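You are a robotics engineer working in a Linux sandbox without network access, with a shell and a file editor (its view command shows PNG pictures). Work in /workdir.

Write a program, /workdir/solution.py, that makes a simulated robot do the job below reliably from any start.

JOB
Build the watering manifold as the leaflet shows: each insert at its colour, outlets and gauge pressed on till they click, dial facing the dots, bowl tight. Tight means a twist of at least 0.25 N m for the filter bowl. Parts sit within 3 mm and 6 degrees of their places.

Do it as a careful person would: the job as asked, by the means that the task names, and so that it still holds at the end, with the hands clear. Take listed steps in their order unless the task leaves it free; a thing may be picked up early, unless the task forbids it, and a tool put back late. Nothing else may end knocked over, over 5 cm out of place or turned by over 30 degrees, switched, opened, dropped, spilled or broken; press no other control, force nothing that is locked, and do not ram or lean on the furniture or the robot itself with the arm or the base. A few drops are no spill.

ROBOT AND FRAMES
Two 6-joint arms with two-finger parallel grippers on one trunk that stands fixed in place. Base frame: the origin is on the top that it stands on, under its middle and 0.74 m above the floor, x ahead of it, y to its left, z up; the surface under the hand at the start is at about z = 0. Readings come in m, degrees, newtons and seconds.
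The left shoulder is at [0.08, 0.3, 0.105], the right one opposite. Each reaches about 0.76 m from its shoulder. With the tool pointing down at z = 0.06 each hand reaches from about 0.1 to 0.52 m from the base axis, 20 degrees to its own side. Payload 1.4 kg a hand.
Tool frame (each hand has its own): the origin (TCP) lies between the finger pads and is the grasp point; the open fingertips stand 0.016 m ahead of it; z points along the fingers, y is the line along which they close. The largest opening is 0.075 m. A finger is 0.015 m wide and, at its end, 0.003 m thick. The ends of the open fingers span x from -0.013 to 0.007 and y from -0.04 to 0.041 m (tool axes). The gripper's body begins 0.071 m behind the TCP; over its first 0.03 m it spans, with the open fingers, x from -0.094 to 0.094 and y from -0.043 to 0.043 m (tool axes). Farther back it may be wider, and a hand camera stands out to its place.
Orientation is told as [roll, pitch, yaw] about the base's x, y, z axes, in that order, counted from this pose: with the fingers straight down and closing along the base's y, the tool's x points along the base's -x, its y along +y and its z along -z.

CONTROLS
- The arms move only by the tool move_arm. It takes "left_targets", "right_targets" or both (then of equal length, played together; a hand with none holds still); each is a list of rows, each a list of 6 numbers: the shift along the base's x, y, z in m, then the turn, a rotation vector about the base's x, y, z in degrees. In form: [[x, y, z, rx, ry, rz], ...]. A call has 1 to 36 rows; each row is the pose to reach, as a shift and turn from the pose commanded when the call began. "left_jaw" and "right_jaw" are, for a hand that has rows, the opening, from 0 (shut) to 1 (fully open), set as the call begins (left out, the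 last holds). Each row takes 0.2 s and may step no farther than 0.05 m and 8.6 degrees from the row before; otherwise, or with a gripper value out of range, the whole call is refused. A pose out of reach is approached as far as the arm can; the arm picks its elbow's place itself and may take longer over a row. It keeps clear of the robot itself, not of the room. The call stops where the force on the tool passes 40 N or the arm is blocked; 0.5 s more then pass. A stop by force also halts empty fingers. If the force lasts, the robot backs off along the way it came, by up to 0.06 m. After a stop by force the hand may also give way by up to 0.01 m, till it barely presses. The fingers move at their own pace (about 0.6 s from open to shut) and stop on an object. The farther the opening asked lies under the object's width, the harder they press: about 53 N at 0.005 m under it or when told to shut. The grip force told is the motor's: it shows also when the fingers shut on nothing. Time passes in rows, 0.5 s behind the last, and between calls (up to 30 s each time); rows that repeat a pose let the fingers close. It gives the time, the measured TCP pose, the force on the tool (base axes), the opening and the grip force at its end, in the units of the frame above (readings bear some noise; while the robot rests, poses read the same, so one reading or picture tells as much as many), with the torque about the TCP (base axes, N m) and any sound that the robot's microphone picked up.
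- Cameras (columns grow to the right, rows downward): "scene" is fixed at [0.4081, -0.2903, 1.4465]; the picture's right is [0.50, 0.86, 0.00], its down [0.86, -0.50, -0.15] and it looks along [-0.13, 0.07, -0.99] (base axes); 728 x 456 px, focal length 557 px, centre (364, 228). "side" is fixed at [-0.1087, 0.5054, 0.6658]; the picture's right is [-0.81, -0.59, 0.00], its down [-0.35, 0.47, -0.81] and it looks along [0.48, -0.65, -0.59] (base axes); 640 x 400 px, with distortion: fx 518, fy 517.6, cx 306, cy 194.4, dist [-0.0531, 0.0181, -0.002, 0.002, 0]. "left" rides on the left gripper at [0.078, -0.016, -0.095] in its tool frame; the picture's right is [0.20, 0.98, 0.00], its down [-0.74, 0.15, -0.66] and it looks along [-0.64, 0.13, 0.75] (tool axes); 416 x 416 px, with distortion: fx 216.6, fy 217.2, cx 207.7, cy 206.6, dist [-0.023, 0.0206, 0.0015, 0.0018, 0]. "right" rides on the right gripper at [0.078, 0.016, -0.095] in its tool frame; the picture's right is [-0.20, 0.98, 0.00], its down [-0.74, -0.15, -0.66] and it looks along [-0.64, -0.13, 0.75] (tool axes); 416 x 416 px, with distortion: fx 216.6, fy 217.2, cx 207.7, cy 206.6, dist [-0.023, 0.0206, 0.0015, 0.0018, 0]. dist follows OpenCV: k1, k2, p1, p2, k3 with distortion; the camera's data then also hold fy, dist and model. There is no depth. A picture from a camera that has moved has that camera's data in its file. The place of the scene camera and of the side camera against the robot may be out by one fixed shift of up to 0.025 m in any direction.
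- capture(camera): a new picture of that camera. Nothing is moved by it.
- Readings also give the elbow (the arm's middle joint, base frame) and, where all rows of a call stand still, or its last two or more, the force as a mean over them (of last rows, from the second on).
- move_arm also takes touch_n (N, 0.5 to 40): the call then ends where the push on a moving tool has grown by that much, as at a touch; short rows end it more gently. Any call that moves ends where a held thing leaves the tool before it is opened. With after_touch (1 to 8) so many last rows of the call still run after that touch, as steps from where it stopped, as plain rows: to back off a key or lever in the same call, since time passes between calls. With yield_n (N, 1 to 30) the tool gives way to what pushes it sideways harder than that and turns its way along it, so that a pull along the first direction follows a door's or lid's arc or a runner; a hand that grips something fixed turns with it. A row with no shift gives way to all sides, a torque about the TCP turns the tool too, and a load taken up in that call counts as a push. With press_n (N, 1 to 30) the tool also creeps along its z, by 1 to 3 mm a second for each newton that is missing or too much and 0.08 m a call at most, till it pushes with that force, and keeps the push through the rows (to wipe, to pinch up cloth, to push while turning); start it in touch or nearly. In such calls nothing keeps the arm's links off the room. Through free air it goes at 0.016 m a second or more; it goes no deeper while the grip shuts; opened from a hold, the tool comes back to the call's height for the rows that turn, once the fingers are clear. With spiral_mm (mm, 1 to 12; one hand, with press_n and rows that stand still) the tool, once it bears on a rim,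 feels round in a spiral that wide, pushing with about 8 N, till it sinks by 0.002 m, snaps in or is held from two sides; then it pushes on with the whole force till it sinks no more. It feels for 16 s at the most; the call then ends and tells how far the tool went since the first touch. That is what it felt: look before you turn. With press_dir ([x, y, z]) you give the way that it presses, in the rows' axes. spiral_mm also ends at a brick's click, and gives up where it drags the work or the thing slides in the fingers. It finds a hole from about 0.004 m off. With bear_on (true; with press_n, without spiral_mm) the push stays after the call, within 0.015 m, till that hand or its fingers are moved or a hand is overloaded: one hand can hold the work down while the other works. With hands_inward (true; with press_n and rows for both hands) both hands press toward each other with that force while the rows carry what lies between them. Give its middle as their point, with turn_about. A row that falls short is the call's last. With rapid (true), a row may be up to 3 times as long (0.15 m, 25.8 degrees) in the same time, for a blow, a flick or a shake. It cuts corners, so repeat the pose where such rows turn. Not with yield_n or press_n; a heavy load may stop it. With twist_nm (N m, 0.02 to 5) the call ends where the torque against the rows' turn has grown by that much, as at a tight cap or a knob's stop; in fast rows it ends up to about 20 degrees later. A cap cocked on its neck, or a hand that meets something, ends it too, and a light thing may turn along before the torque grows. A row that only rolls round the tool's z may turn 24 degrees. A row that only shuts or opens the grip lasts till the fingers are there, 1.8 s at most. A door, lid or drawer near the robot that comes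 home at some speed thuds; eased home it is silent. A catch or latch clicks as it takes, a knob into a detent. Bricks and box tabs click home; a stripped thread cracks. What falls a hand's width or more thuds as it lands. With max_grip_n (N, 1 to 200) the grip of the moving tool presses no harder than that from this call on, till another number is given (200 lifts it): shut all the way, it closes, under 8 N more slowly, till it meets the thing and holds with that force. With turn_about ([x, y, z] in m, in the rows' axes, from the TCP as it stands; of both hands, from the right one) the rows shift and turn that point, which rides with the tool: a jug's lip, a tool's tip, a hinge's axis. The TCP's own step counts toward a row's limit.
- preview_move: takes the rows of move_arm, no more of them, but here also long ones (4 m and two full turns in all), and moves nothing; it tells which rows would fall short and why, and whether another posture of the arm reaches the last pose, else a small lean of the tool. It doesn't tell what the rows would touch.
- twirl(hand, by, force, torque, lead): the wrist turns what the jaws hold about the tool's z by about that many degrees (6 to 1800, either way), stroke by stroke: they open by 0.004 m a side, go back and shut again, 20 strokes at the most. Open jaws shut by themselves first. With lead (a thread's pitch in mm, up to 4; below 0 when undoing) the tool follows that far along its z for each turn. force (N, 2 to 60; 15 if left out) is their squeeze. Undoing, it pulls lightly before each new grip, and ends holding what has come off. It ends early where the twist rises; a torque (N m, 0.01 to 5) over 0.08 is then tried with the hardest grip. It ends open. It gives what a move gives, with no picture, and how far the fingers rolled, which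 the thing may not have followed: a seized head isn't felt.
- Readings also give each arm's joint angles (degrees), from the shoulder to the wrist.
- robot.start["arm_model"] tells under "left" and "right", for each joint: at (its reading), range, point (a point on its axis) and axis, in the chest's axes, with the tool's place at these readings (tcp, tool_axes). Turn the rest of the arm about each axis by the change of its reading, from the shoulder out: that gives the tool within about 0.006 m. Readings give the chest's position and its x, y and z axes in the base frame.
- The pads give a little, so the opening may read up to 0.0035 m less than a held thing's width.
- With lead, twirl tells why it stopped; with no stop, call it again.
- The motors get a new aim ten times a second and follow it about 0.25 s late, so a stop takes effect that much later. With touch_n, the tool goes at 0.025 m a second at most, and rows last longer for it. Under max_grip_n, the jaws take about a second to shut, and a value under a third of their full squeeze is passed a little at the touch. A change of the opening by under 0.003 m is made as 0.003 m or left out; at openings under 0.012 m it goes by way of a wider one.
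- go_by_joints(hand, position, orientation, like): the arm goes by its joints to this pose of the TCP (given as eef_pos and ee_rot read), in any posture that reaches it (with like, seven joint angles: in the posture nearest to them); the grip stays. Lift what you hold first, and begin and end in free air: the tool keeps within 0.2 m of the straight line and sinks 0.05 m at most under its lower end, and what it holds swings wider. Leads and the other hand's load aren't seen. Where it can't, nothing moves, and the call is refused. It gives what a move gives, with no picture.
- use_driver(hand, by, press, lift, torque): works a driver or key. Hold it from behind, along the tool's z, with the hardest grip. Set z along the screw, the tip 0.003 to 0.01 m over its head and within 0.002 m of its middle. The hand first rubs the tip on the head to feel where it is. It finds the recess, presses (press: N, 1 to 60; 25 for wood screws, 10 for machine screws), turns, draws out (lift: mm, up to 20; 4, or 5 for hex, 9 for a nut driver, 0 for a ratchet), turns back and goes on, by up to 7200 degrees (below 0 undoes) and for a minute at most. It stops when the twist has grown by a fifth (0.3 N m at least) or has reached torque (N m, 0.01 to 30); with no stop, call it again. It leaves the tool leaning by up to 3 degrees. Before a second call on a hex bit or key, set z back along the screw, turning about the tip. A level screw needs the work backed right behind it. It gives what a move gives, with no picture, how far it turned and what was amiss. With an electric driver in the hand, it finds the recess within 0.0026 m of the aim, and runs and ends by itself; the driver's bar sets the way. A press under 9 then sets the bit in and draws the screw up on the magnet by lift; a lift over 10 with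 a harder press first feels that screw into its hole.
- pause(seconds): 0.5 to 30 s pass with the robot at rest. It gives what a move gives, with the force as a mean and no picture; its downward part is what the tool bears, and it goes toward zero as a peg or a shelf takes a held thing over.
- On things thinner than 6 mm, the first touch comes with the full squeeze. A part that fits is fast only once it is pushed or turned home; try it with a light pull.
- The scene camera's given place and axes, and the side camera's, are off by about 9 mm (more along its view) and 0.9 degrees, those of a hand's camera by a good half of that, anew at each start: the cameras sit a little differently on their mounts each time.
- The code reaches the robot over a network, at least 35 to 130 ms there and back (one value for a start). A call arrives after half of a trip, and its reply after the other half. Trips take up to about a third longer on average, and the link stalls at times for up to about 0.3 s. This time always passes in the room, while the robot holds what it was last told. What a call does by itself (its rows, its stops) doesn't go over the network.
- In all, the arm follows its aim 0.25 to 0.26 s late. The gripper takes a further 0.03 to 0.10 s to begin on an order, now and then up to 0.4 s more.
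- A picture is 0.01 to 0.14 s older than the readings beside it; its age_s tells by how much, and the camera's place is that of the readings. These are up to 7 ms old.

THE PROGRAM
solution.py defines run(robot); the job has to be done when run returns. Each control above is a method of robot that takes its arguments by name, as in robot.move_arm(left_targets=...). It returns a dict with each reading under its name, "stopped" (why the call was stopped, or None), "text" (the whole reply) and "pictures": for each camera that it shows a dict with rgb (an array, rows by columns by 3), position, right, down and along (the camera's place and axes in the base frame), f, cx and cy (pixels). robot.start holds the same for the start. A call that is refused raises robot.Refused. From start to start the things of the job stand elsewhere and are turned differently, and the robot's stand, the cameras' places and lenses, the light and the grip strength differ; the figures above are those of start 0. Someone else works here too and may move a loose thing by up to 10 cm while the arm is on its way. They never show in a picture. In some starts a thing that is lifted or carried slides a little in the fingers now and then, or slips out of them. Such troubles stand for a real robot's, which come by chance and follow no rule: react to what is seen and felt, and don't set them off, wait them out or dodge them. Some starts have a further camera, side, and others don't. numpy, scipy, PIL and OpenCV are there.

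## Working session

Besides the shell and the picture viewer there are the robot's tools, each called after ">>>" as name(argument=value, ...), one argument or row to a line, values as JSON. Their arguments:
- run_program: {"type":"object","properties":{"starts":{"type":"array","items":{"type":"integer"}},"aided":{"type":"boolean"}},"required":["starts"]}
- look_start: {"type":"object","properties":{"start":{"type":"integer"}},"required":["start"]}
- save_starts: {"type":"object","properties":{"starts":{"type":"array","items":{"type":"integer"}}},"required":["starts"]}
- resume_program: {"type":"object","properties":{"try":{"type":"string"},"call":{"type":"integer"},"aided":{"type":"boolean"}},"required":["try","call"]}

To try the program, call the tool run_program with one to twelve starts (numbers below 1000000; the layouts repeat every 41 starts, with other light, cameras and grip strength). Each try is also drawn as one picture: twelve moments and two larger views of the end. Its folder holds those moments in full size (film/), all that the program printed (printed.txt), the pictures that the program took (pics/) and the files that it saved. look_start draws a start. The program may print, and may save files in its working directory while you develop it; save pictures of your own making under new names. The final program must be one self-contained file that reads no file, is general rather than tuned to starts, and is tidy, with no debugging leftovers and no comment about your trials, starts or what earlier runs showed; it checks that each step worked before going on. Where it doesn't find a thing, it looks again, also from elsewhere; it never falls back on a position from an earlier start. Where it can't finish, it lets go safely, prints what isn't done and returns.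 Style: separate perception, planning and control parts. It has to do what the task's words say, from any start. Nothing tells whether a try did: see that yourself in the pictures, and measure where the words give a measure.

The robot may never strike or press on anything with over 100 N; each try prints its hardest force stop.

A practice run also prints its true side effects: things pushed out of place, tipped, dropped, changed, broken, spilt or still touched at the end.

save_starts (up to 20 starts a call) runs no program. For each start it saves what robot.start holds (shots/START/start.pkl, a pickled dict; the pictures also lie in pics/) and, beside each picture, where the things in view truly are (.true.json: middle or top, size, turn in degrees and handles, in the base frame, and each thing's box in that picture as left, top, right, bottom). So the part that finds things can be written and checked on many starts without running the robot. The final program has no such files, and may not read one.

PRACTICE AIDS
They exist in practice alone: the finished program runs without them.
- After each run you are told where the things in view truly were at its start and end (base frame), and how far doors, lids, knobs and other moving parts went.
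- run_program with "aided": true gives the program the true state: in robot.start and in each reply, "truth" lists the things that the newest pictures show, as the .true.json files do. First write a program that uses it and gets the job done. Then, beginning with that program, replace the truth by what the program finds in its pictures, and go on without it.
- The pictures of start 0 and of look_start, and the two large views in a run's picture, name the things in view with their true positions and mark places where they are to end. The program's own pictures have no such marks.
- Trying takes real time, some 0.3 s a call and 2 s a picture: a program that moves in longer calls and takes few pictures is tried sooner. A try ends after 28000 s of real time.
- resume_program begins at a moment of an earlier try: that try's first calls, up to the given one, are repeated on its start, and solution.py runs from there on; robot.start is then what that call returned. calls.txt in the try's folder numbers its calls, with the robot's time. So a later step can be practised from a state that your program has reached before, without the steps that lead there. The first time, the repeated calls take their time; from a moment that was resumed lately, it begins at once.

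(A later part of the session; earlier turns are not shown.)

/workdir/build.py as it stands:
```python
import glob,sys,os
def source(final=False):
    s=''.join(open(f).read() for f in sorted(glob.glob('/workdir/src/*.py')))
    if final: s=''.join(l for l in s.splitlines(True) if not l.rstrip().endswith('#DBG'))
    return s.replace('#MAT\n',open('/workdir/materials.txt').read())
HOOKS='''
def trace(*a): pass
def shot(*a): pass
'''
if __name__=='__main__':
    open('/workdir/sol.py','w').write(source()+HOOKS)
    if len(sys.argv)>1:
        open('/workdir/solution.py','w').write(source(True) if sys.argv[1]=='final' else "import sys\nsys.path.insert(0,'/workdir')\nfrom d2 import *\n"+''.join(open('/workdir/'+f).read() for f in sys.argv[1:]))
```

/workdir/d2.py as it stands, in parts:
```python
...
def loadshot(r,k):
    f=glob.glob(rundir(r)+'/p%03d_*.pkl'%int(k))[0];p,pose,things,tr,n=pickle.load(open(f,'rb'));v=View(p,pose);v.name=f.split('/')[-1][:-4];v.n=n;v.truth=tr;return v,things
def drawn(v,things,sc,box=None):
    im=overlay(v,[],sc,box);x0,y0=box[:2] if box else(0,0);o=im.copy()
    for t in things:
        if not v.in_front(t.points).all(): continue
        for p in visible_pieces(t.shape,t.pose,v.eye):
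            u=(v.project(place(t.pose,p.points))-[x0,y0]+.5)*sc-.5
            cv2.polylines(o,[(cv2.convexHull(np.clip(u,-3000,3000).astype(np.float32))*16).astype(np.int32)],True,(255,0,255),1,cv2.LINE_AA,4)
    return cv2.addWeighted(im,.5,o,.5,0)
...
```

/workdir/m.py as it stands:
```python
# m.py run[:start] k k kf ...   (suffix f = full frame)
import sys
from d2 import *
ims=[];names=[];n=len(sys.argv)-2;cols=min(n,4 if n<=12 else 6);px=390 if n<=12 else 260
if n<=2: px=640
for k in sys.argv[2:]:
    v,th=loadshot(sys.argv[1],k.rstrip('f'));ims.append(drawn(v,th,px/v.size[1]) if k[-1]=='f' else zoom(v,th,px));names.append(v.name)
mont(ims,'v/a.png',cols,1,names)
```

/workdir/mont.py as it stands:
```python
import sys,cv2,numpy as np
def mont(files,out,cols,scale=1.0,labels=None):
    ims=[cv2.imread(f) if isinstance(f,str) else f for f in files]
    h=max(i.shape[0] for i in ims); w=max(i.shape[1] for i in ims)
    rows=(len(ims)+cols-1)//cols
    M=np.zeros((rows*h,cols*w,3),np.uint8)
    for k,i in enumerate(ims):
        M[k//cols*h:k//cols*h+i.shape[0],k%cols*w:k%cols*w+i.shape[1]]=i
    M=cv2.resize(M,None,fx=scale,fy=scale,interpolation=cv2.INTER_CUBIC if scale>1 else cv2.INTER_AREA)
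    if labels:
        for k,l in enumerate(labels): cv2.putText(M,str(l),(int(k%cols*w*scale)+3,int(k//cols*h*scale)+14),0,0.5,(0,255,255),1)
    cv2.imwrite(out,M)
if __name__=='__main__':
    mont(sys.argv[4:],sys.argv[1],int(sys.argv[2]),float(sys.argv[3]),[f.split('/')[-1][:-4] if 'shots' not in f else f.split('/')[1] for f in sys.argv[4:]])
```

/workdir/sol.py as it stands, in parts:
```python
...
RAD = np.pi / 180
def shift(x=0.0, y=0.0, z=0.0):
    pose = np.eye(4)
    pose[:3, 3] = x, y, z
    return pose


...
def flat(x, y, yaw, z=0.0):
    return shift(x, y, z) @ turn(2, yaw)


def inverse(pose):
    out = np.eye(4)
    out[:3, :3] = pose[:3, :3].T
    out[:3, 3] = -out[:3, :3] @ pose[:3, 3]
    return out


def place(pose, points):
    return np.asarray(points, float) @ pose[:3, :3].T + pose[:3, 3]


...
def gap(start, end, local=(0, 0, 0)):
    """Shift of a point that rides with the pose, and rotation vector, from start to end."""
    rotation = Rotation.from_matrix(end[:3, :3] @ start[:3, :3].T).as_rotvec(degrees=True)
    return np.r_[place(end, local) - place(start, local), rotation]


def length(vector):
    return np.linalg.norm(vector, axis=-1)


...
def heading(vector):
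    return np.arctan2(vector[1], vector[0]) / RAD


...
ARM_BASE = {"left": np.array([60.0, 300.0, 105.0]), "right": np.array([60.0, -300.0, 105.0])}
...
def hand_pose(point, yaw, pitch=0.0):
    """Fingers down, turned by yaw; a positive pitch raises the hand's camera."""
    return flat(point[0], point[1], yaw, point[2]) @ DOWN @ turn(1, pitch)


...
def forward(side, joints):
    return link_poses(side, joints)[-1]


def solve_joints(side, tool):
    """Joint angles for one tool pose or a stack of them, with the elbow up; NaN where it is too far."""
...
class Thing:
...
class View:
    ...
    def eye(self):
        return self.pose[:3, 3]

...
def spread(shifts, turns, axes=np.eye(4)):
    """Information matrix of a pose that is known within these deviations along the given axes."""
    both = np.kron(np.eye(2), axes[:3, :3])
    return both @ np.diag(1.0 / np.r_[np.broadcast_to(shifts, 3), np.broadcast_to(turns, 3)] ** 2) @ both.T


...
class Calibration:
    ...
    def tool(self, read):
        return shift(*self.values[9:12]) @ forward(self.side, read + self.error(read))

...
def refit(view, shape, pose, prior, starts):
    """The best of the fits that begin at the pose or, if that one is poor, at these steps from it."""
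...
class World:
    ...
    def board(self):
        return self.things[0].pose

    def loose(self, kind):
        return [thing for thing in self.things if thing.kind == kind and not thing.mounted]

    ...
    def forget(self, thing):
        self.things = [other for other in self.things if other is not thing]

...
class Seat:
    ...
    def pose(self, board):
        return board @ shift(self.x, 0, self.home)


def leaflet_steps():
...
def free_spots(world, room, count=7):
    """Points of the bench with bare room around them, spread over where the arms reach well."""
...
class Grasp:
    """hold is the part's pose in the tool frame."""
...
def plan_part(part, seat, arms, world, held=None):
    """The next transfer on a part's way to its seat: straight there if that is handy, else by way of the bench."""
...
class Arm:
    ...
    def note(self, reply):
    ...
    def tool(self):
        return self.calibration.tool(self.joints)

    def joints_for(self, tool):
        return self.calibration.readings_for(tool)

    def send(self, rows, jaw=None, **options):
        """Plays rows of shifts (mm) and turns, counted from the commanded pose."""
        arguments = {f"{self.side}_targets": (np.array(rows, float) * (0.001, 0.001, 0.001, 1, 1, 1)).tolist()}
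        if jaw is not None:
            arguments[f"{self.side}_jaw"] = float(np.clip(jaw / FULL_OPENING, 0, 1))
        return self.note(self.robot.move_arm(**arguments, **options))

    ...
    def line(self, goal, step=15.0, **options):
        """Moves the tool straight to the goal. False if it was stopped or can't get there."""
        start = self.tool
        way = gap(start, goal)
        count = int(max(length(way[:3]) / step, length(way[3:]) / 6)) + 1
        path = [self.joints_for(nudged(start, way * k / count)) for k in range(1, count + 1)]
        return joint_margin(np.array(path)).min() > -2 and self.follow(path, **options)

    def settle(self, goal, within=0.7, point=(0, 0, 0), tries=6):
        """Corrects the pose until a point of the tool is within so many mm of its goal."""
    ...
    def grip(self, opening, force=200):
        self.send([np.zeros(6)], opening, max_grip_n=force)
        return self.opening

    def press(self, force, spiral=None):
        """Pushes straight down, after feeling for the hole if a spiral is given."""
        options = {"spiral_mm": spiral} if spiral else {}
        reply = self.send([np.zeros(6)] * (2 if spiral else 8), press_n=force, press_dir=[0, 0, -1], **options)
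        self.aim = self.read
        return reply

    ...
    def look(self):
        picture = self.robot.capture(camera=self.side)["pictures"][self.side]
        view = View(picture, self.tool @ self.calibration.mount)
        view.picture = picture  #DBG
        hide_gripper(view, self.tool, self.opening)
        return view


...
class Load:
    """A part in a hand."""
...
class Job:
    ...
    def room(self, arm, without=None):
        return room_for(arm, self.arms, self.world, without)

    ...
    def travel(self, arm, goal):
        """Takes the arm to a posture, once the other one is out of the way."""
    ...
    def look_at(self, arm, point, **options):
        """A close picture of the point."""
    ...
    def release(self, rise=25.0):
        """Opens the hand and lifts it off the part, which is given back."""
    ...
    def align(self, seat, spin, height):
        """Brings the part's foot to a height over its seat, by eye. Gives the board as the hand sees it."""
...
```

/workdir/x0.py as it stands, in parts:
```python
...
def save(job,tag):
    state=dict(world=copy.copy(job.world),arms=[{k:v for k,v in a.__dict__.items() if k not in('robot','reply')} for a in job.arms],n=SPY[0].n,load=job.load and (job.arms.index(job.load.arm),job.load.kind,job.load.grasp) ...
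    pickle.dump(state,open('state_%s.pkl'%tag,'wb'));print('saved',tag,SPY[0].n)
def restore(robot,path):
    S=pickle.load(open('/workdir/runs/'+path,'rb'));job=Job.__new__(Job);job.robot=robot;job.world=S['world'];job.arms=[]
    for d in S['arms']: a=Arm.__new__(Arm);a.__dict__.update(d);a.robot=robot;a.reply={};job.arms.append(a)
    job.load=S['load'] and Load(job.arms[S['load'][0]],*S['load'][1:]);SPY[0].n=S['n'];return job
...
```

```bash
cd /workdir && python3 - <<'E'
from d2 import *
L=pickle.load(open('runs/015_start1/calls.pkl','rb'))
for name,kw,r in L[14:]:
    if name=='move_arm': print(r['right_joint angles'],r['right_contact_force'],r['right_ft_torque'],r['right_eef_pos'],r['right_ee_rot'])
print([r['text'] for n,k,r in L if r.get('heard')][0][-400:])
E
```

```text
[5.0, 10.3, 0.0, 103.8, 62.3, 90.4, 2.6] [-1.6, -0.7, 1.0] [0.02, 0.01, -0.02] [0.3449, -0.274, 0.0766] [-0.2, -3.6, 2.4]
[5.0, 10.3, 0.0, 103.9, 62.3, 90.3, 2.6] [0.4, -0.3, 2.0] [0.02, 0.02, -0.01] [0.3449, -0.2739, 0.0765] [-0.2, -3.6, 2.4]
[4.9, 10.3, 0.0, 103.9, 62.2, 90.3, 2.6] [0.8, 0.4, 4.3] [0.03, 0.04, 0.03] [0.345, -0.2743, 0.0763] [-0.2, -3.6, 2.3]
[5.0, 10.3, 0.0, 103.9, 62.2, 90.3, 2.6] [1.1, -0.3, 5.7] [0.02, 0.05, -0.01] [0.345, -0.2741, 0.0762] [-0.2, -3.6, 2.4]
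[5.0, 10.3, 0.0, 104.0, 62.2, 90.3, 2.6] [1.9, -0.4, 7.8] [0.04, 0.07, 0.0] [0.3451, -0.2739, 0.076] [-0.2, -3.6, 2.4]
[5.0, 10.3, 0.0, 104.0, 62.1, 90.3, 2.6] [2.1, -0.9, 9.3] [0.02, 0.06, -0.01] [0.3451, -0.2739, 0.0759] [-0.2, -3.6, 2.4]
[5.0, 10.3, 0.0, 104.0, 62.1, 90.3, 2.6] [2.0, -0.9, 10.1] [0.01, 0.08, 0.02] [0.3451, -0.2739, 0.0757] [-0.2, -3.6, 2.4]
[5.0, 10.0, 0.0, 104.4, 61.8, 90.3, 2.6] [2.1, 0.3, 10.7] [0.04, 0.08, -0.01] [0.3449, -0.2739, 0.0756] [-0.2, -3.9, 2.4]
[5.0, 9.9, 0.0, 104.5, 61.7, 90.3, 2.6] [1.6, -0.7, 11.9] [-0.03, 0.15, 0.02] [0.3448, -0.2738, 0.0755] [-0.2, -3.9, 2.4]
[5.0, 9.6, 0.0, 104.8, 61.3, 90.3, 2.6] [2.1, 0.1, 12.5] [-0.01, 0.15, 0.02] [0.3446, -0.2741, 0.0755] [-0.2, -4.2, 2.4]
[5.0, 9.6, 0.0, 104.9, 61.3, 90.3, 2.6] [0.8, -0.3, 14.5] [0.0, 0.15, 0.01] [0.3446, -0.2739, 0.0753] [-0.2, -4.2, 2.4]
[5.0, 9.6, 0.0, 105.1, 61.0, 90.4, 2.6] [2.0, -0.4, 14.5] [0.05, 0.2, 0.03] [0.3446, -0.2743, 0.0742] [-0.2, -4.3, 2.4]
[5.0, 9.8, 0.0, 105.0, 61.1, 90.4, 2.6] [-1.5, -1.2, 11.2] [0.42, 0.26, -0.13] [0.3446, -0.2744, 0.074] [-0.3, -4.1, 2.4]
[5.0, 10.2, 0.0, 104.5, 61.6, 90.4, 2.7] [-2.6, -2.1, 7.8] [0.29, 0.0, -0.15] [0.3448, -0.2744, 0.0742] [-0.3, -3.7, 2.3]
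[5.0, 10.3, 0.0, 104.3, 61.8, 90.4, 2.7] [-3.0, -1.3, 6.1] [0.25, -0.06, -0.14] [0.3447, -0.2745, 0.0745] [-0.3, -3.6, 2.2]
[4.9, 10.6, 0.0, 103.9, 62.3, 90.4, 2.8] [-2.8, -0.6, 0.8] [0.19, -0.1, -0.09] [0.3448, -0.2746, 0.0749] [-0.3, -3.2, 2.1]
ean force: [1.84, -0.95, 15.29]
right_ft_torque: [0.05, 0.2, 0.03]
right_opening: 0.0284
right_grasp_force: 57.7
right_joint angles: [5.0, 9.6, 0.0, 105.1, 61.0, 90.4, 2.6]
right_elbow: [0.1242, -0.294, 0.3651]
right joints allow a turn about the tool's z of: [120.0, -120.0]
chest position: [0.0, -0.0, 0.105]
chest axes: [[1.0, 0.0, 0.0002], [0.0, 1.0, -0.0001], [-0.0002, 0.0001, 1.0]]
heard: snap
```

```bash
cd /workdir && cat > x6.py <<'E'
def wrench(arm):
    r=arm.reply;q=arm.read;T=forward(arm.side,q);J=np.array([gap(T,forward(arm.side,q+.01*e))*100 for e in np.eye(6)])
    J=np.c_[J[:,:3]/1000/RAD,J[:,3:]]
    return J@np.r_[r.get(arm.side+'_mean force',r[arm.side+'_contact_force']),r[arm.side+'_ft_torque']]
def main(robot):
    np.set_printoptions(precision=2)
    job=restore(robot,'012_start1/state_5.pkl');arm=job.arms[0];arm.note(robot.pause(seconds=.5))
    spots=free_spots(job.world,job.room(arm));print(spots)
    p=min(spots,key=lambda s:abs(length((s-ARM_BASE['right'])[:2])-330));rad=heading(p-ARM_BASE['right'])
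    arm.grip(0)
    for yaw,pitch in((0,0),(0,30),(0,-40),(80,25)):
        goal=hand_pose(p+(0,0,18),rad+yaw,pitch)
        try: job.travel(arm,arm.joints_for(shift(z=25)@goal))
        except Setback as e: print(e);continue
        arm.line(goal,5);T0=arm.tool;cmd=forward('right',arm.aim);print(yaw,pitch,arm.read)
        for k in range(5):
            arm.send([(0,0,-6,0,0,0)]*4);cmd=shift(z=-6)@cmd;qc=solve_joints('right',cmd)
            if arm.reply['stopped']: break
            trace(k,gap(T0,arm.tool,(0,0,16)),arm.reply.get('right_mean force'),'dq',qc-arm.read,'tau',wrench(arm))
        arm.aim=arm.read if arm.reply['stopped'] else qc
        arm.line(shift(z=5)@goal,5);arm.line(goal,5)
        arm.press(20);trace('press',gap(T0,arm.tool,(0,0,16)),arm.reply.get('right_mean force'),arm.force)
        arm.note(robot.pause(seconds=1));trace('after',gap(T0,arm.tool,(0,0,16)),arm.reply.get('right_mean force'))
        arm.line(shift(z=25)@goal,5);trace('up',gap(shift(z=25)@goal,arm.tool))
E
python3 build.py x0.py x6.py
```

```text
(no output)
```

>>> resume_program(
  try="012_start1",
  call=105,
)

```text
start 1: the program ran to its end; ended at 246 s after 39 calls; force stops 0; side effects: none; picture: runs/016_start1/film.png
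truly, at the start (base frame, m): blue flow insert middle [0.513, -0.472, 0.014], turned 49.0 degrees; yellow flow insert middle [0.496, -0.32, 0.014], turned -135.0 degrees; red flow insert middle [0.397, -0.519, 0.014], turned -115.0 degrees; white flow insert middle [0.492, -0.372, 0.014], turned 48.0 degrees; green flow insert middle [0.539, -0.399, 0.014], turned 149.0 degrees; filter screen middle [0.44, 0.058, 0.035], turned 151.0 degrees; seal ring middle [0.241, -0.057, 0.011], turned -85.0 degrees; barbed outlet middle [0.318, -0.57, 0.015], turned -53.0 degrees; barbed outlet middle [0.304, -0.639, 0.015], turned 57.0 degrees; barbed outlet middle [0.368, -0.584, 0.027], turned -93.0 degrees; barbed outlet middle [0.483, -0.651, 0.015], turned -102.0 degrees; barbed outlet middle [0.508, -0.546, 0.027], turned -123.0 degrees; filter bowl middle [0.474, 0.002, 0.025], turned 81.0 degrees; pressure gauge middle [0.491, -0.108, 0.01], turned 5.0 degrees; tool case middle [0.47, 0.22, 0.058], turned 179.0 degrees; insert strip middle [0.44, -0.44, 0.009], turned -90.0 degrees
truly, at the end (base frame, m): yellow flow insert middle [0.496, -0.32, 0.014], turned -135.0 degrees; red flow insert middle [0.291, -0.347, 0.021], turned 39.0 degrees; white flow insert middle [0.492, -0.372, 0.014], turned 48.0 degrees; green flow insert middle [0.539, -0.399, 0.014], turned 149.0 degrees; filter screen middle [0.44, 0.058, 0.035], turned 151.0 degrees; seal ring middle [0.241, -0.057, 0.011], turned -85.0 degrees; barbed outlet middle [0.318, -0.57, 0.015], turned -53.0 degrees; barbed outlet middle [0.304, -0.639, 0.015], turned 57.0 degrees; barbed outlet middle [0.342, -0.275, 0.07], turned -57.0 degrees; barbed outlet middle [0.483, -0.651, 0.015], turned -102.0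 degrees; barbed outlet middle [0.508, -0.546, 0.027], turned -123.0 degrees; filter bowl middle [0.474, 0.002, 0.025], turned 81.0 degrees; pressure gauge middle [0.491, -0.108, 0.01], turned 5.0 degrees; tool case middle [0.47, 0.22, 0.058], turned 179.0 degrees; insert strip middle [0.44, -0.44, 0.009], turned -90.0 degrees; coiled garden hose middle [0.46, -0.82, 0.032], turned -90.0 degrees
```

```bash
cd /workdir && cat runs/016*/out.txt
```

```text
[array([ 150., -520.,    0.]), array([ 490., -180.,    0.]), array([ 150., -640.,    0.]), array([190.,  80.,   0.]), array([310.,  40.,   0.]), array([ 110., -100.,    0.]), array([ 190., -420.,    0.])]
0 0 [-75.4   30.67  89.46  57.17  -0.02  -2.49]
110/191s 0 [-0.03  0.14 -0.4  -0.    0.   -0.  ] (0.17 -2.55 8.75) dq [ 0.18  0.91  1.32 -1.8   0.37  0.25] tau [-0.15 -3.17 -2.56 -0.26  0.08 -0.05]
111/192s 1 [ 0.    0.14 -0.74 -0.19 -0.06 -0.02] (0.91 -2.88 11.4) dq [ 0.27  1.52  1.75 -2.64  0.38  0.24] tau [ 0.09 -4.17 -3.33 -0.36 -0.01 -0.03]
112/193s 2 [ 0.04  0.06 -1.11 -0.47 -0.15  0.02] (0.42 -2.45 13.6) dq [ 0.3   2.24  2.03 -3.35  0.39  0.27] tau [-0.05 -4.87 -3.63 -0.17  0.05 -0.03]
113/195s 3 [ 0.05  0.07 -1.53 -0.56 -0.18  0.03] (0.68 -1.9 16.1) dq [ 0.32  2.8   2.52 -4.3   0.4   0.29] tau [ 0.14 -5.7  -4.03 -0.01 -0.02 -0.07]
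114/196s 4 [ 0.02  0.25 -2.05 -0.66 -0.21  0.03] (0.28 -1.37 18.7) dq [ 0.32  3.42  2.9  -5.19  0.4   0.28] tau [-0.04 -6.52 -4.36  0.25  0.04  0.01]
117/200s press [ 0.78 -3.5  -1.76 -1.53 -0.38  0.07] (0.57 -2.63 14.4) [-0.1 -1.7 17.5]
118/202s after [ 0.78 -3.5  -1.76 -1.53 -0.38  0.07] (0.23 -2.27 17)
119/204s up [ -0.25  -0.7  -23.98  -0.14  -0.14  -0.25]
    # 120 move_arm {'right hand out of reach, approached as far as the arm can': 'row 9 (row 9: joint 4 at its end (1 is at the shoulder); short by 0.016 m and 6.0 degrees)'}
the right arm was stopped: None
0 -40 [-75.02  -0.09 136.08   1.04   0.61  -2.36]
123/212s 0 [ 0.02  0.03 -0.5   0.   -0.    0.02] (-2.27 5.6 12.6) dq [-0.09  1.47  1.51 -2.2  -0.21  0.15] tau [-0.23 -3.65 -2.07 -0.2   0.1  -0.07]
124/213s 1 [ 0.42  0.43 -0.71 -0.16 -0.14  0.17] (-3.26 9.43 17) dq [ 0.    2.54  1.92 -3.48 -0.04  0.21] tau [-0.3  -4.81 -2.2   0.08  0.18 -0.05]
125/215s 2 [ 0.2   0.52 -1.25 -0.66 -0.22  0.13] (-4.03 13.8 22.6) dq [ 0.03  3.73  1.94 -4.19 -0.11  0.2 ] tau [-0.12 -6.29 -2.53  0.28  0.08 -0.06]
126/216s 3 [-0.3   1.55 -4.92 -0.38 -0.12  0.02] (-5.11 15.9 25.7) dq [-0.08  4.31  2.21 -5.34 -0.19  0.14] tau [-0.33 -7.11 -2.69  0.36  0.18 -0.04]
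127/218s 4 [-0.03  1.73 -5.44 -0.75 -0.26  0.17] (-6.46 19.6 31.4) dq [-0.03  5.52  2.29 -6.23 -0.07  0.23] tau [-0.42 -8.64 -3.22  0.42  0.23 -0.11]
130/222s press [ 2.16 -3.86 -1.33 -1.78 -0.6   0.3 ] (-2.95 10.3 18.8) [-4.  12.5 21. ]
131/224s after [ 2.16 -3.86 -1.33 -1.78 -0.6   0.3 ] (-3.37 12.3 20.9)
132/225s up [ -0.41   2.71 -22.99   1.1    0.35   0.13]
80 25 [-58.44  34.89  91.61  63.05  23.51 -62.89]
135/233s 0 [-0.56 -0.59 -0.38 -0.32  0.55  0.46] (2.96 -0.93 7.21) dq [-0.65  0.82  1.   -1.4  -1.44 -0.61] tau [ 0.92 -2.5  -1.92 -0.01  0.41 -0.09]
136/235s 1 [-0.29 -0.96 -0.7  -0.67  1.31  1.04] (3.93 -0.44 9.43) dq [-1.04  1.27  1.25 -2.2  -2.29 -0.61] tau [ 1.3  -3.24 -2.35  0.08  0.51 -0.07]
137/236s 2 [-0.31 -0.7  -1.27 -0.89  1.68  1.35] (4.29 0 11.6) dq [-1.26  1.9   1.36 -2.95 -2.73 -0.61] tau [ 1.48 -3.89 -2.63  0.29  0.67 -0.09]
138/237s 3 [-0.34 -0.73 -1.66 -0.9   1.77  1.46] (4.74 1.41 13.2) dq [-1.3   2.47  1.77 -3.95 -2.83 -0.56] tau [ 1.81 -4.36 -2.65  0.54  0.69 -0.06]
139/239s 4 [-0.22 -0.8  -2.11 -0.94  2.07  1.67] (4.06 2.81 14.4) dq [-1.44  2.97  2.17 -4.96 -3.11 -0.54] tau [ 1.67 -4.58 -2.36  0.93  0.72  0.02]
142/243s press [-0.46 -1.43 -1.92 -0.6   1.48  1.71] (5.65 0.34 12.7) [ 7.   1.2 15.6]
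143/244s after [-0.35 -1.31 -1.95 -0.67  1.38  1.66] (6.25 1.77 15.1)
144/246s up [ -0.65   1.01 -22.77   0.06  -1.86  -0.8 ]
END 144 245.7 1.03892136
```

```bash
cd /workdir
ls v | head -50 | tr '\n' ' '; python3 - <<'E'
from d2 import *
v,th=loadshot(12,38)
print(v.name)
a=drawn(v,[],1.5)
v,th=loadshot(12,39)
b=drawn(v,[],1.5)
cv2.imwrite('v/a.png',np.hstack([a,b]))
E
grep -n -A12 "seal ring" runs/012_start1/out.txt | cut -c1-200 | head -30
```

```text
a.png b.png c.png s0.png s1.png s10.png s11.png s12.png s13.png s14.png s15.png s16.png s17.png s18.png s19.png s2.png s20.png s21.png s22.png s23.png s24.png s25.png s26.png s27.png s28.png s29.png s3.png s30.png s31.png s32.png s33.png s34.png s35.png s36.png s37.png s38.png s39.png s4.png s40.png s5.png s6.png s7.png s8.png s9.png p038_inspect_ring
102:146/259s ===== seal ring
103-148/263s inspect ring [226.8 -55.7   3. ] lean 0 sunk False 104 0.502 [-1.   0.1  5.8 -0.1 -0.3  0.9]
104-148/263s fetch 3.56 ((r 0 0)) [ 3.  0. 20.] 69
105-151/268s pregrasp [ 1.2  0.6  2.3  0.2 -0.1  1.2] 154 0.737
106-157/275s gripped 50.8 [ 0.2 -0.6 -1.7  0.1  0.2  0.2] [-0.8  0.5  1.2]
107-    # 158 move_arm {'stopped': 'stopped in row 2 (right hand): the held thing left the tool; the commanded pose is now the measured one'}
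108-158/276s SETBACK the right arm was stopped: stopped in row 2 (right hand): the held thing left the tool; the commanded pose is now the measured one
109-158/276s deliver 3.13 ((r 0 0))
110-160/280s SETBACK it isn't in the hand
111-165/293s inspect ring [226.2 -56.6   3. ] lean 0 sunk False 116 0.555 [-0.8 -0.1  4.7 -0.1 -0.1  0.6]
112-165/293s fetch 3.69 ((r 0 0)) [ 3.  0. 20.] 69
113-168/300s pregrasp [ 2.6 -0.5  3.   0.3 -0.6 -0.7] 191 0.918
114-172/305s gripped 53.3 [-0.8 -0.3 -0.   0.   0.1  0.1] [-1.2 -1.5  0.2]
```

View /workdir/v/a.png

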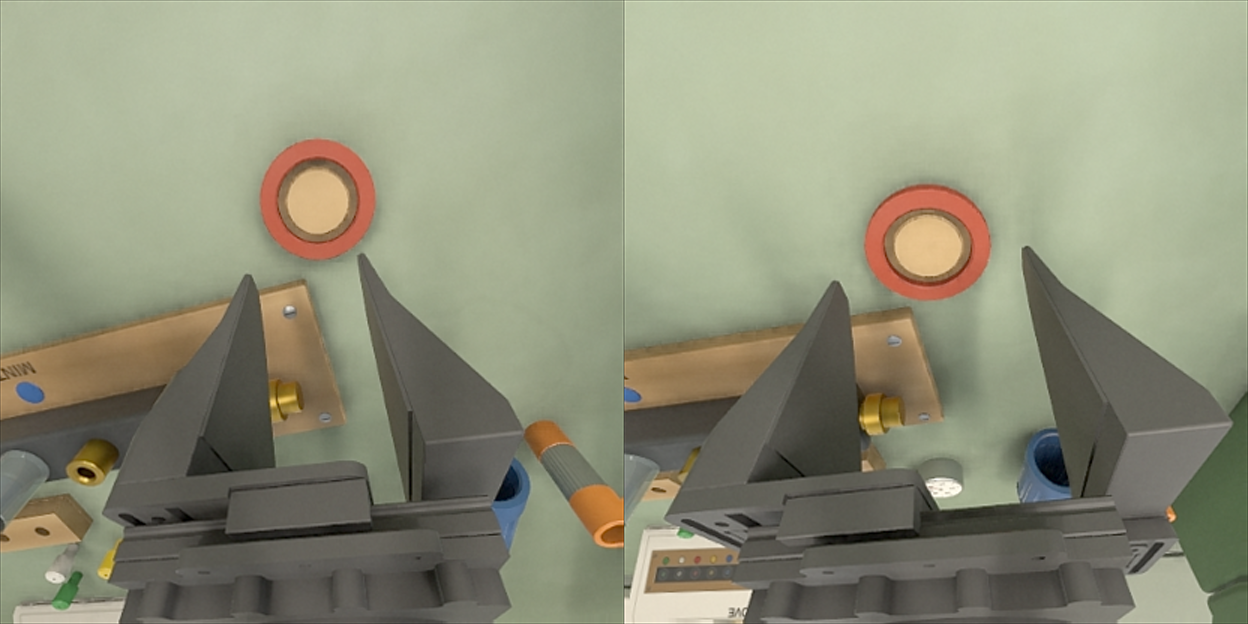

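```bash
cd /workdir && cat > x7.py <<'E'
def tr(name):
    return [(np.array(t['centre'])*1000,np.array(t['size'])*1000,round(t['tilt'],1)) for t in SPY[0].truth if name in t['name']]
def main(robot):
    job=restore(robot,'012_start1/state_7.pkl');arm=job.arms[0];arm.note(robot.pause(seconds=.5))
    part=job.world.loose('ring')[0];part.pose[2,3]=8
    view=job.look_at(arm,part.middle);fit=refit(view,part.shape,part.pose,spread((6,6,.5),(.3,.3,5)),[np.zeros(6)]);print(fit.pose[:3,3],fit.share,tr('ring'))
    c=fit.pose[:3,3];rad=heading(c-ARM_BASE['right'])
    goal=hand_pose((c[0],c[1],4+16),rad)
    arm.grip(70);job.travel(arm,arm.joints_for(shift(z=25)@goal))
    for force in(2,4,8,15):
        arm.line(shift(z=25)@goal);view=arm.look();fit=refit(view,part.shape,fit.pose,spread((6,6,.5),(.3,.3,5)),[np.zeros(6)]);c=fit.pose[:3,3];goal=hand_pose((c[0],c[1],4+16),rad)
        arm.line(shift(z=12)@goal,jaw=64);arm.settle(shift(z=12)@goal);arm.line(goal,5);arm.settle(goal)
        for k in range(3): arm.grip(0,force);trace(force,arm.opening,arm.reply['right_grasp_force'])
        shot(arm.look(),[],'grip');trace(tr('seal'))
        arm.line(shift(z=12)@goal,3);shot(arm.look(),[],'lift');trace('lift',arm.opening,arm.reply['right_grasp_force'],tr('seal'))
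        arm.line(shift(z=1)@goal,3);arm.grip(66);arm.look();trace(tr('seal'))
E
python3 build.py x0.py x7.py
```

```text
(no output)
```

>>> resume_program(
  try="012_start1",
  call=146,
  aided=true,
)

```text
start 1: the program ran to its end; ended at 328 s after 77 calls; force stops 0; side effects: none; picture: runs/017_start1/film.png
truly, at the start (base frame, m): blue flow insert middle [0.513, -0.472, 0.014], turned 49.0 degrees; yellow flow insert middle [0.496, -0.32, 0.014], turned -135.0 degrees; red flow insert middle [0.397, -0.519, 0.014], turned -115.0 degrees; white flow insert middle [0.492, -0.372, 0.014], turned 48.0 degrees; green flow insert middle [0.539, -0.399, 0.014], turned 149.0 degrees; filter screen middle [0.44, 0.058, 0.035], turned 151.0 degrees; seal ring middle [0.241, -0.057, 0.011], turned -85.0 degrees; barbed outlet middle [0.318, -0.57, 0.015], turned -53.0 degrees; barbed outlet middle [0.304, -0.639, 0.015], turned 57.0 degrees; barbed outlet middle [0.368, -0.584, 0.027], turned -93.0 degrees; barbed outlet middle [0.483, -0.651, 0.015], turned -102.0 degrees; barbed outlet middle [0.508, -0.546, 0.027], turned -123.0 degrees; filter bowl middle [0.474, 0.002, 0.025], turned 81.0 degrees; pressure gauge middle [0.491, -0.108, 0.01], turned 5.0 degrees; tool case middle [0.47, 0.22, 0.058], turned 179.0 degrees; insert strip middle [0.44, -0.44, 0.009], turned -90.0 degrees
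truly, at the end (base frame, m): yellow flow insert middle [0.496, -0.32, 0.014], turned -135.0 degrees; red flow insert middle [0.291, -0.347, 0.021], turned 39.0 degrees; white flow insert middle [0.492, -0.372, 0.014], turned 48.0 degrees; green flow insert middle [0.539, -0.399, 0.014], turned 149.0 degrees; filter screen middle [0.44, 0.058, 0.035], turned 151.0 degrees; seal ring middle [0.238, -0.057, 0.011], turned -88.0 degrees; barbed outlet middle [0.318, -0.57, 0.015], turned -53.0 degrees; barbed outlet middle [0.304, -0.639, 0.015], turned 57.0 degrees; barbed outlet middle [0.342, -0.275, 0.07], turned -57.0 degrees; barbed outlet middle [0.483, -0.651, 0.015], turned -102.0 degrees; barbed outlet middle [0.342, -0.375, 0.07], turned -120.0 degrees; filter bowl middle [0.474, 0.002, 0.025], turned 81.0 degrees; pressure gauge middle [0.491, -0.108, 0.01], turned 5.0 degrees; ring rest middle [0.237, -0.058, 0.006], turned -86.0 degrees; tool case middle [0.47, 0.22, 0.058], turned 179.0 degrees; insert strip middle [0.44, -0.44, 0.009], turned -90.0 degrees
```

```bash
cd /workdir && cat runs/017*/out.txt; python3 m.py 17 1f 2f 3f 4f 5f 6f 7f 8f
```

```text
[225.8 -55.3   8.5] 0.6538461538461539 [(array([241., -57.,  11.]), array([56., 56.,  6.]), 0), (array([241., -57.,   6.]), array([46., 46., 11.]), 0)]
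158/276s 2 55.3 6.1
159/276s 2 55.3 6
160/277s 2 55.3 6.5
161/277s (([240. -57.  11.] [56. 56.  6.] 0))
163/279s lift 44.8 1.6 (([240. -58.  13.] [56. 56.  6.] 0))
166/281s (([240. -58.  11.] [56. 56.  6.] 0))
177/291s 4 55.4 4.8
178/292s 4 55.4 5.3
179/292s 4 55.4 5.4
180/292s (([239. -57.  11.] [56. 56.  6.] 0))
182/294s lift 41.2 1.1 (([240. -57.  17.] [56. 56.  6.] 4))
185/296s (([240. -57.  11.] [56. 56.  6.] 0))
195/306s 8 54.9 11.3
196/306s 8 54.9 12.2
197/307s 8 54.9 11.5
198/307s (([239. -56.  11.] [56. 56.  6.] 0))
200/309s lift 36.4 2.5 (([240. -56.  15.] [56. 56.  6.] 0))
203/311s (([240. -55.  11.] [56. 56.  6.] 0))
215/322s 15 52.4 13.5
216/323s 15 51.5 41.9
217/324s 15 50.8 25.4
218/324s (([239. -55.  11.] [56. 56.  6.] 0))
220/326s lift 45.5 15.6 (([239. -55.  18.] [56. 56.  6.] 1))
223/328s (([238. -57.  11.] [56. 56.  6.] 0))
END 223 328.1 1.477933018
```

View /workdir/v/a.png

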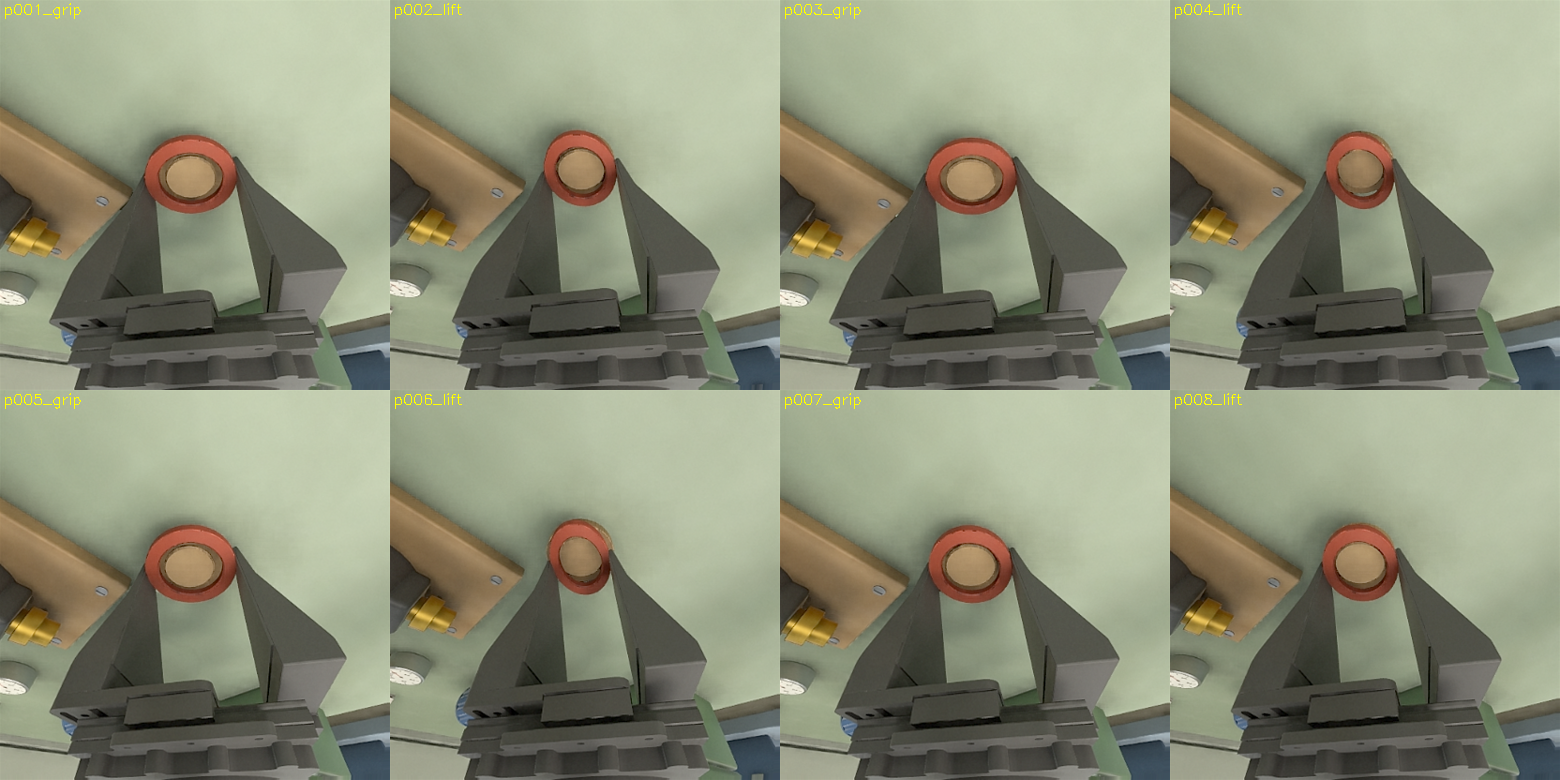

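```bash
cd /workdir && cat > x7.py <<'E'
def tr(name):
    return [(np.array(t['centre'])*1000,round(t['tilt'],1)) for t in SPY[0].truth if name in t['name']]
def main(robot):
    job=restore(robot,'012_start1/state_7.pkl');arm=job.arms[0];arm.note(robot.pause(seconds=.5))
    part=job.world.loose('ring')[0];part.pose[2,3]=8
    view=job.look_at(arm,part.middle);fit=refit(view,part.shape,part.pose,spread((6,6,.5),(.3,.3,5)),[np.zeros(6)])
    c=fit.pose[:3,3];rad=heading(c-ARM_BASE['right'])
    goal=hand_pose((c[0],c[1],4+16),rad)
    arm.grip(70);job.travel(arm,arm.joints_for(shift(z=25)@goal))
    for op in(54.5,51,53):
        arm.line(shift(z=25)@goal);view=arm.look();fit=refit(view,part.shape,fit.pose,spread((6,6,.5),(.3,.3,5)),[np.zeros(6)]);c=fit.pose[:3,3];goal=hand_pose((c[0],c[1],4+16),rad)
        arm.line(shift(z=12)@goal,jaw=64);arm.settle(shift(z=12)@goal);arm.line(goal,5);arm.settle(goal)
        for k in range(2): arm.grip(op);trace(op,arm.opening,arm.reply['right_grasp_force'],gap(goal,arm.tool))
        hold=inverse(arm.tool)@fit.pose
        arm.line(shift(z=20)@goal,5);shot(arm.look(),[Thing('ring',arm.tool@hold)],'lift');trace('lift',gap(goal,arm.tool),arm.opening,arm.reply['right_grasp_force'],tr('seal'))
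        arm.line(shift(z=100)@goal,40);arm.line(shift(z=20)@goal,40);shot(arm.look(),[Thing('ring',arm.tool@hold)],'shake');trace('shake',gap(goal,arm.tool),arm.opening,arm.reply['right_grasp_force'],tr('seal'))
        if op!=53: arm.line(shift(z=1)@goal,3);arm.grip(66);arm.look();trace(tr('seal'))
    job.world.forget(part);job.load=Load(arm,'ring',Grasp(hold,56,66));seat=leaflet_steps()[10]
    t=plan_part(job.load.part,seat,job.arms,job.world,(arm,job.load.grasp));pose=t.put@hold;spin=heading((inverse(job.world.board)@pose)[:,0])
    job.travel(arm,arm.joints_for(shift(z=t.station.rise)@t.put));board=job.align(seat,spin,seat.clear+3);hold=job.load.grasp.hold
    for z in(57,52,47):
        arm.line(board@flat(seat.x,0,spin,z)@inverse(hold),3);shot(arm.look(),[job.load.part],'down');trace(z,place(inverse(board),job.load.part.pose[:3,3]),arm.force,tr('seal'))
    job.release();shot(arm.look(),[],'rel');trace(tr('seal'));job.world.things[-1].pose=seat.pose(job.world.board);job.world.things[-1].mounted=True;save(job,'ring')
E
python3 build.py x0.py x7.py
```

```text
(no output)
```

>>> resume_program(
  try="012_start1",
  call=146,
  aided=true,
)

```text
start 1: the program ran to its end; ended at 312 s after 58 calls; force stops 0; side effects: drip seal is still touched; picture: runs/018_start1/film.png
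truly, at the start (base frame, m): blue flow insert middle [0.513, -0.472, 0.014], turned 49.0 degrees; yellow flow insert middle [0.496, -0.32, 0.014], turned -135.0 degrees; red flow insert middle [0.397, -0.519, 0.014], turned -115.0 degrees; white flow insert middle [0.492, -0.372, 0.014], turned 48.0 degrees; green flow insert middle [0.539, -0.399, 0.014], turned 149.0 degrees; filter screen middle [0.44, 0.058, 0.035], turned 151.0 degrees; seal ring middle [0.241, -0.057, 0.011], turned -85.0 degrees; barbed outlet middle [0.318, -0.57, 0.015], turned -53.0 degrees; barbed outlet middle [0.304, -0.639, 0.015], turned 57.0 degrees; barbed outlet middle [0.368, -0.584, 0.027], turned -93.0 degrees; barbed outlet middle [0.483, -0.651, 0.015], turned -102.0 degrees; barbed outlet middle [0.508, -0.546, 0.027], turned -123.0 degrees; filter bowl middle [0.474, 0.002, 0.025], turned 81.0 degrees; pressure gauge middle [0.491, -0.108, 0.01], turned 5.0 degrees; tool case middle [0.47, 0.22, 0.058], turned 179.0 degrees; insert strip middle [0.44, -0.44, 0.009], turned -90.0 degrees
truly, at the end (base frame, m): yellow flow insert middle [0.496, -0.32, 0.014], turned -135.0 degrees; red flow insert middle [0.291, -0.347, 0.021], turned 39.0 degrees; white flow insert middle [0.492, -0.372, 0.014], turned 48.0 degrees; green flow insert middle [0.539, -0.399, 0.014], turned 149.0 degrees; filter screen middle [0.44, 0.058, 0.035], turned 151.0 degrees; seal ring middle [0.238, -0.059, 0.025], turned -87.0 degrees; barbed outlet middle [0.318, -0.57, 0.015], turned -53.0 degrees; barbed outlet middle [0.304, -0.639, 0.015], turned 57.0 degrees; barbed outlet middle [0.342, -0.275, 0.07], turned -57.0 degrees; barbed outlet middle [0.483, -0.651, 0.015], turned -102.0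 degrees; barbed outlet middle [0.342, -0.375, 0.07], turned -120.0 degrees; filter bowl middle [0.474, 0.002, 0.025], turned 81.0 degrees; pressure gauge middle [0.491, -0.108, 0.01], turned 5.0 degrees; ring rest middle [0.239, -0.057, 0.006], turned -86.0 degrees; tool case middle [0.47, 0.22, 0.058], turned 179.0 degrees; insert strip middle [0.44, -0.44, 0.009], turned -90.0 degrees
```

```bash
cd /workdir && cat runs/018*/out.txt | cut -c1-200; python3 m.py 18 2f 4f 6f 9f 10f 11f 12f 13f
```

```text
163/278s 54.5 54.5 0.3 [ 0.1  0.5  0.3  0.3 -0.1  0.3]
164/279s 54.5 54.5 1.1 [ 0.1  0.6  0.4  0.3 -0.1  0.3]
166/280s lift [ 0.3  0.4 17.8 -0.2  0.   0.2] 54.5 0.7 (([240. -57.  28.] 0))
169/283s shake [-1.4 -1.3 22.7  0.1  0.1  0.1] 54.5 1.1 (([239. -59.  33.] 0))
172/286s (([239. -58.  11.] 0))
180/292s 51 54.7 24.2 [-0.1 -0.3  0.2  0.1  0.1  0.1]
181/293s 51 54.7 23.9 [-0.1 -0.3  0.2  0.1  0.1  0.1]
    # 182 move_arm {'stopped': 'stopped in row 3 (right hand): the held thing left the tool; the commanded pose is now the measured one'}
183/294s lift [ 0.  -0.6  8.  -0.3  0.2  0.1] 50.8 0.4 (([239. -58.  17.] 0))
186/296s shake [ 1.3  1.7 21.9 -0.   0.1  0.2] 50.8 1 (([240. -56.  30.] 0))
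189/300s (([239. -59.  11.] 0))
    # 198 move_arm {'stopped': 'stopped in row 1 (right hand): the held thing left the tool; the commanded pose is now the measured one'}
198/308s 53 53.5 2.5 [ 0.2 -0.2 -1.1  0.3 -0.2 -0. ]
199/308s 53 54.9 10.8 [ 0.1 -0.2 -1.2  0.3 -0.2 -0.1]
    # 200 move_arm {'stopped': 'stopped in row 3 (right hand): the held thing left the tool; the commanded pose is now the measured one'}
201/309s lift [-1.4 -2.6  3.  -0.1  0.  -0. ] 53.1 0.3 (([237. -61.  14.] 0))
204/312s shake [ 0.2 -0.3 19.3  0.1 -0.1 -0. ] 53.1 0 (([238. -59.  25.] 0))
Traceback (most recent call last):
  File "solution.py", line 37, in run
    try: main(robot)
         ~~~~^^^^^^^
  File "solution.py", line 59, in main
    t=plan_part(job.load.part,seat,job.arms,job.world,(arm,job.load.grasp));pose=t.put@hold;spin=heading((inverse(job.world.board)@pose)[:,0])
                                                                                 ^^^^^
AttributeError: 'NoneType' object has no attribute 'put'

END 204 311.7 2.201473764Traceback (most recent call last):
  File "/workdir/m.py", line 7, in <module>
    v,th=loadshot(sys.argv[1],k.rstrip('f'));ims.append(drawn(v,th,px/v.size[1]) if k[-1]=='f' else zoom(v,th,px));names.append(v.name)
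         ~~~~~~~~^^^^^^^^^^^^^^^^^^^^^^^^^^^
  File "/workdir/d2.py", line 48, in loadshot
    f=glob.glob(rundir(r)+'/p%03d_*.pkl'%int(k))[0];p,pose,things,tr,n=pickle.load(open(f,'rb'));v=View(p,pose);v.name=f.split('/')[-1][:-4];v.n=n;v.truth=tr;return v,things
      ~~~~~~~~~~~~~~~~~~~~~~~~~~~~~~~~~~~~~~~~~~^^^
IndexError: list index out of range
```

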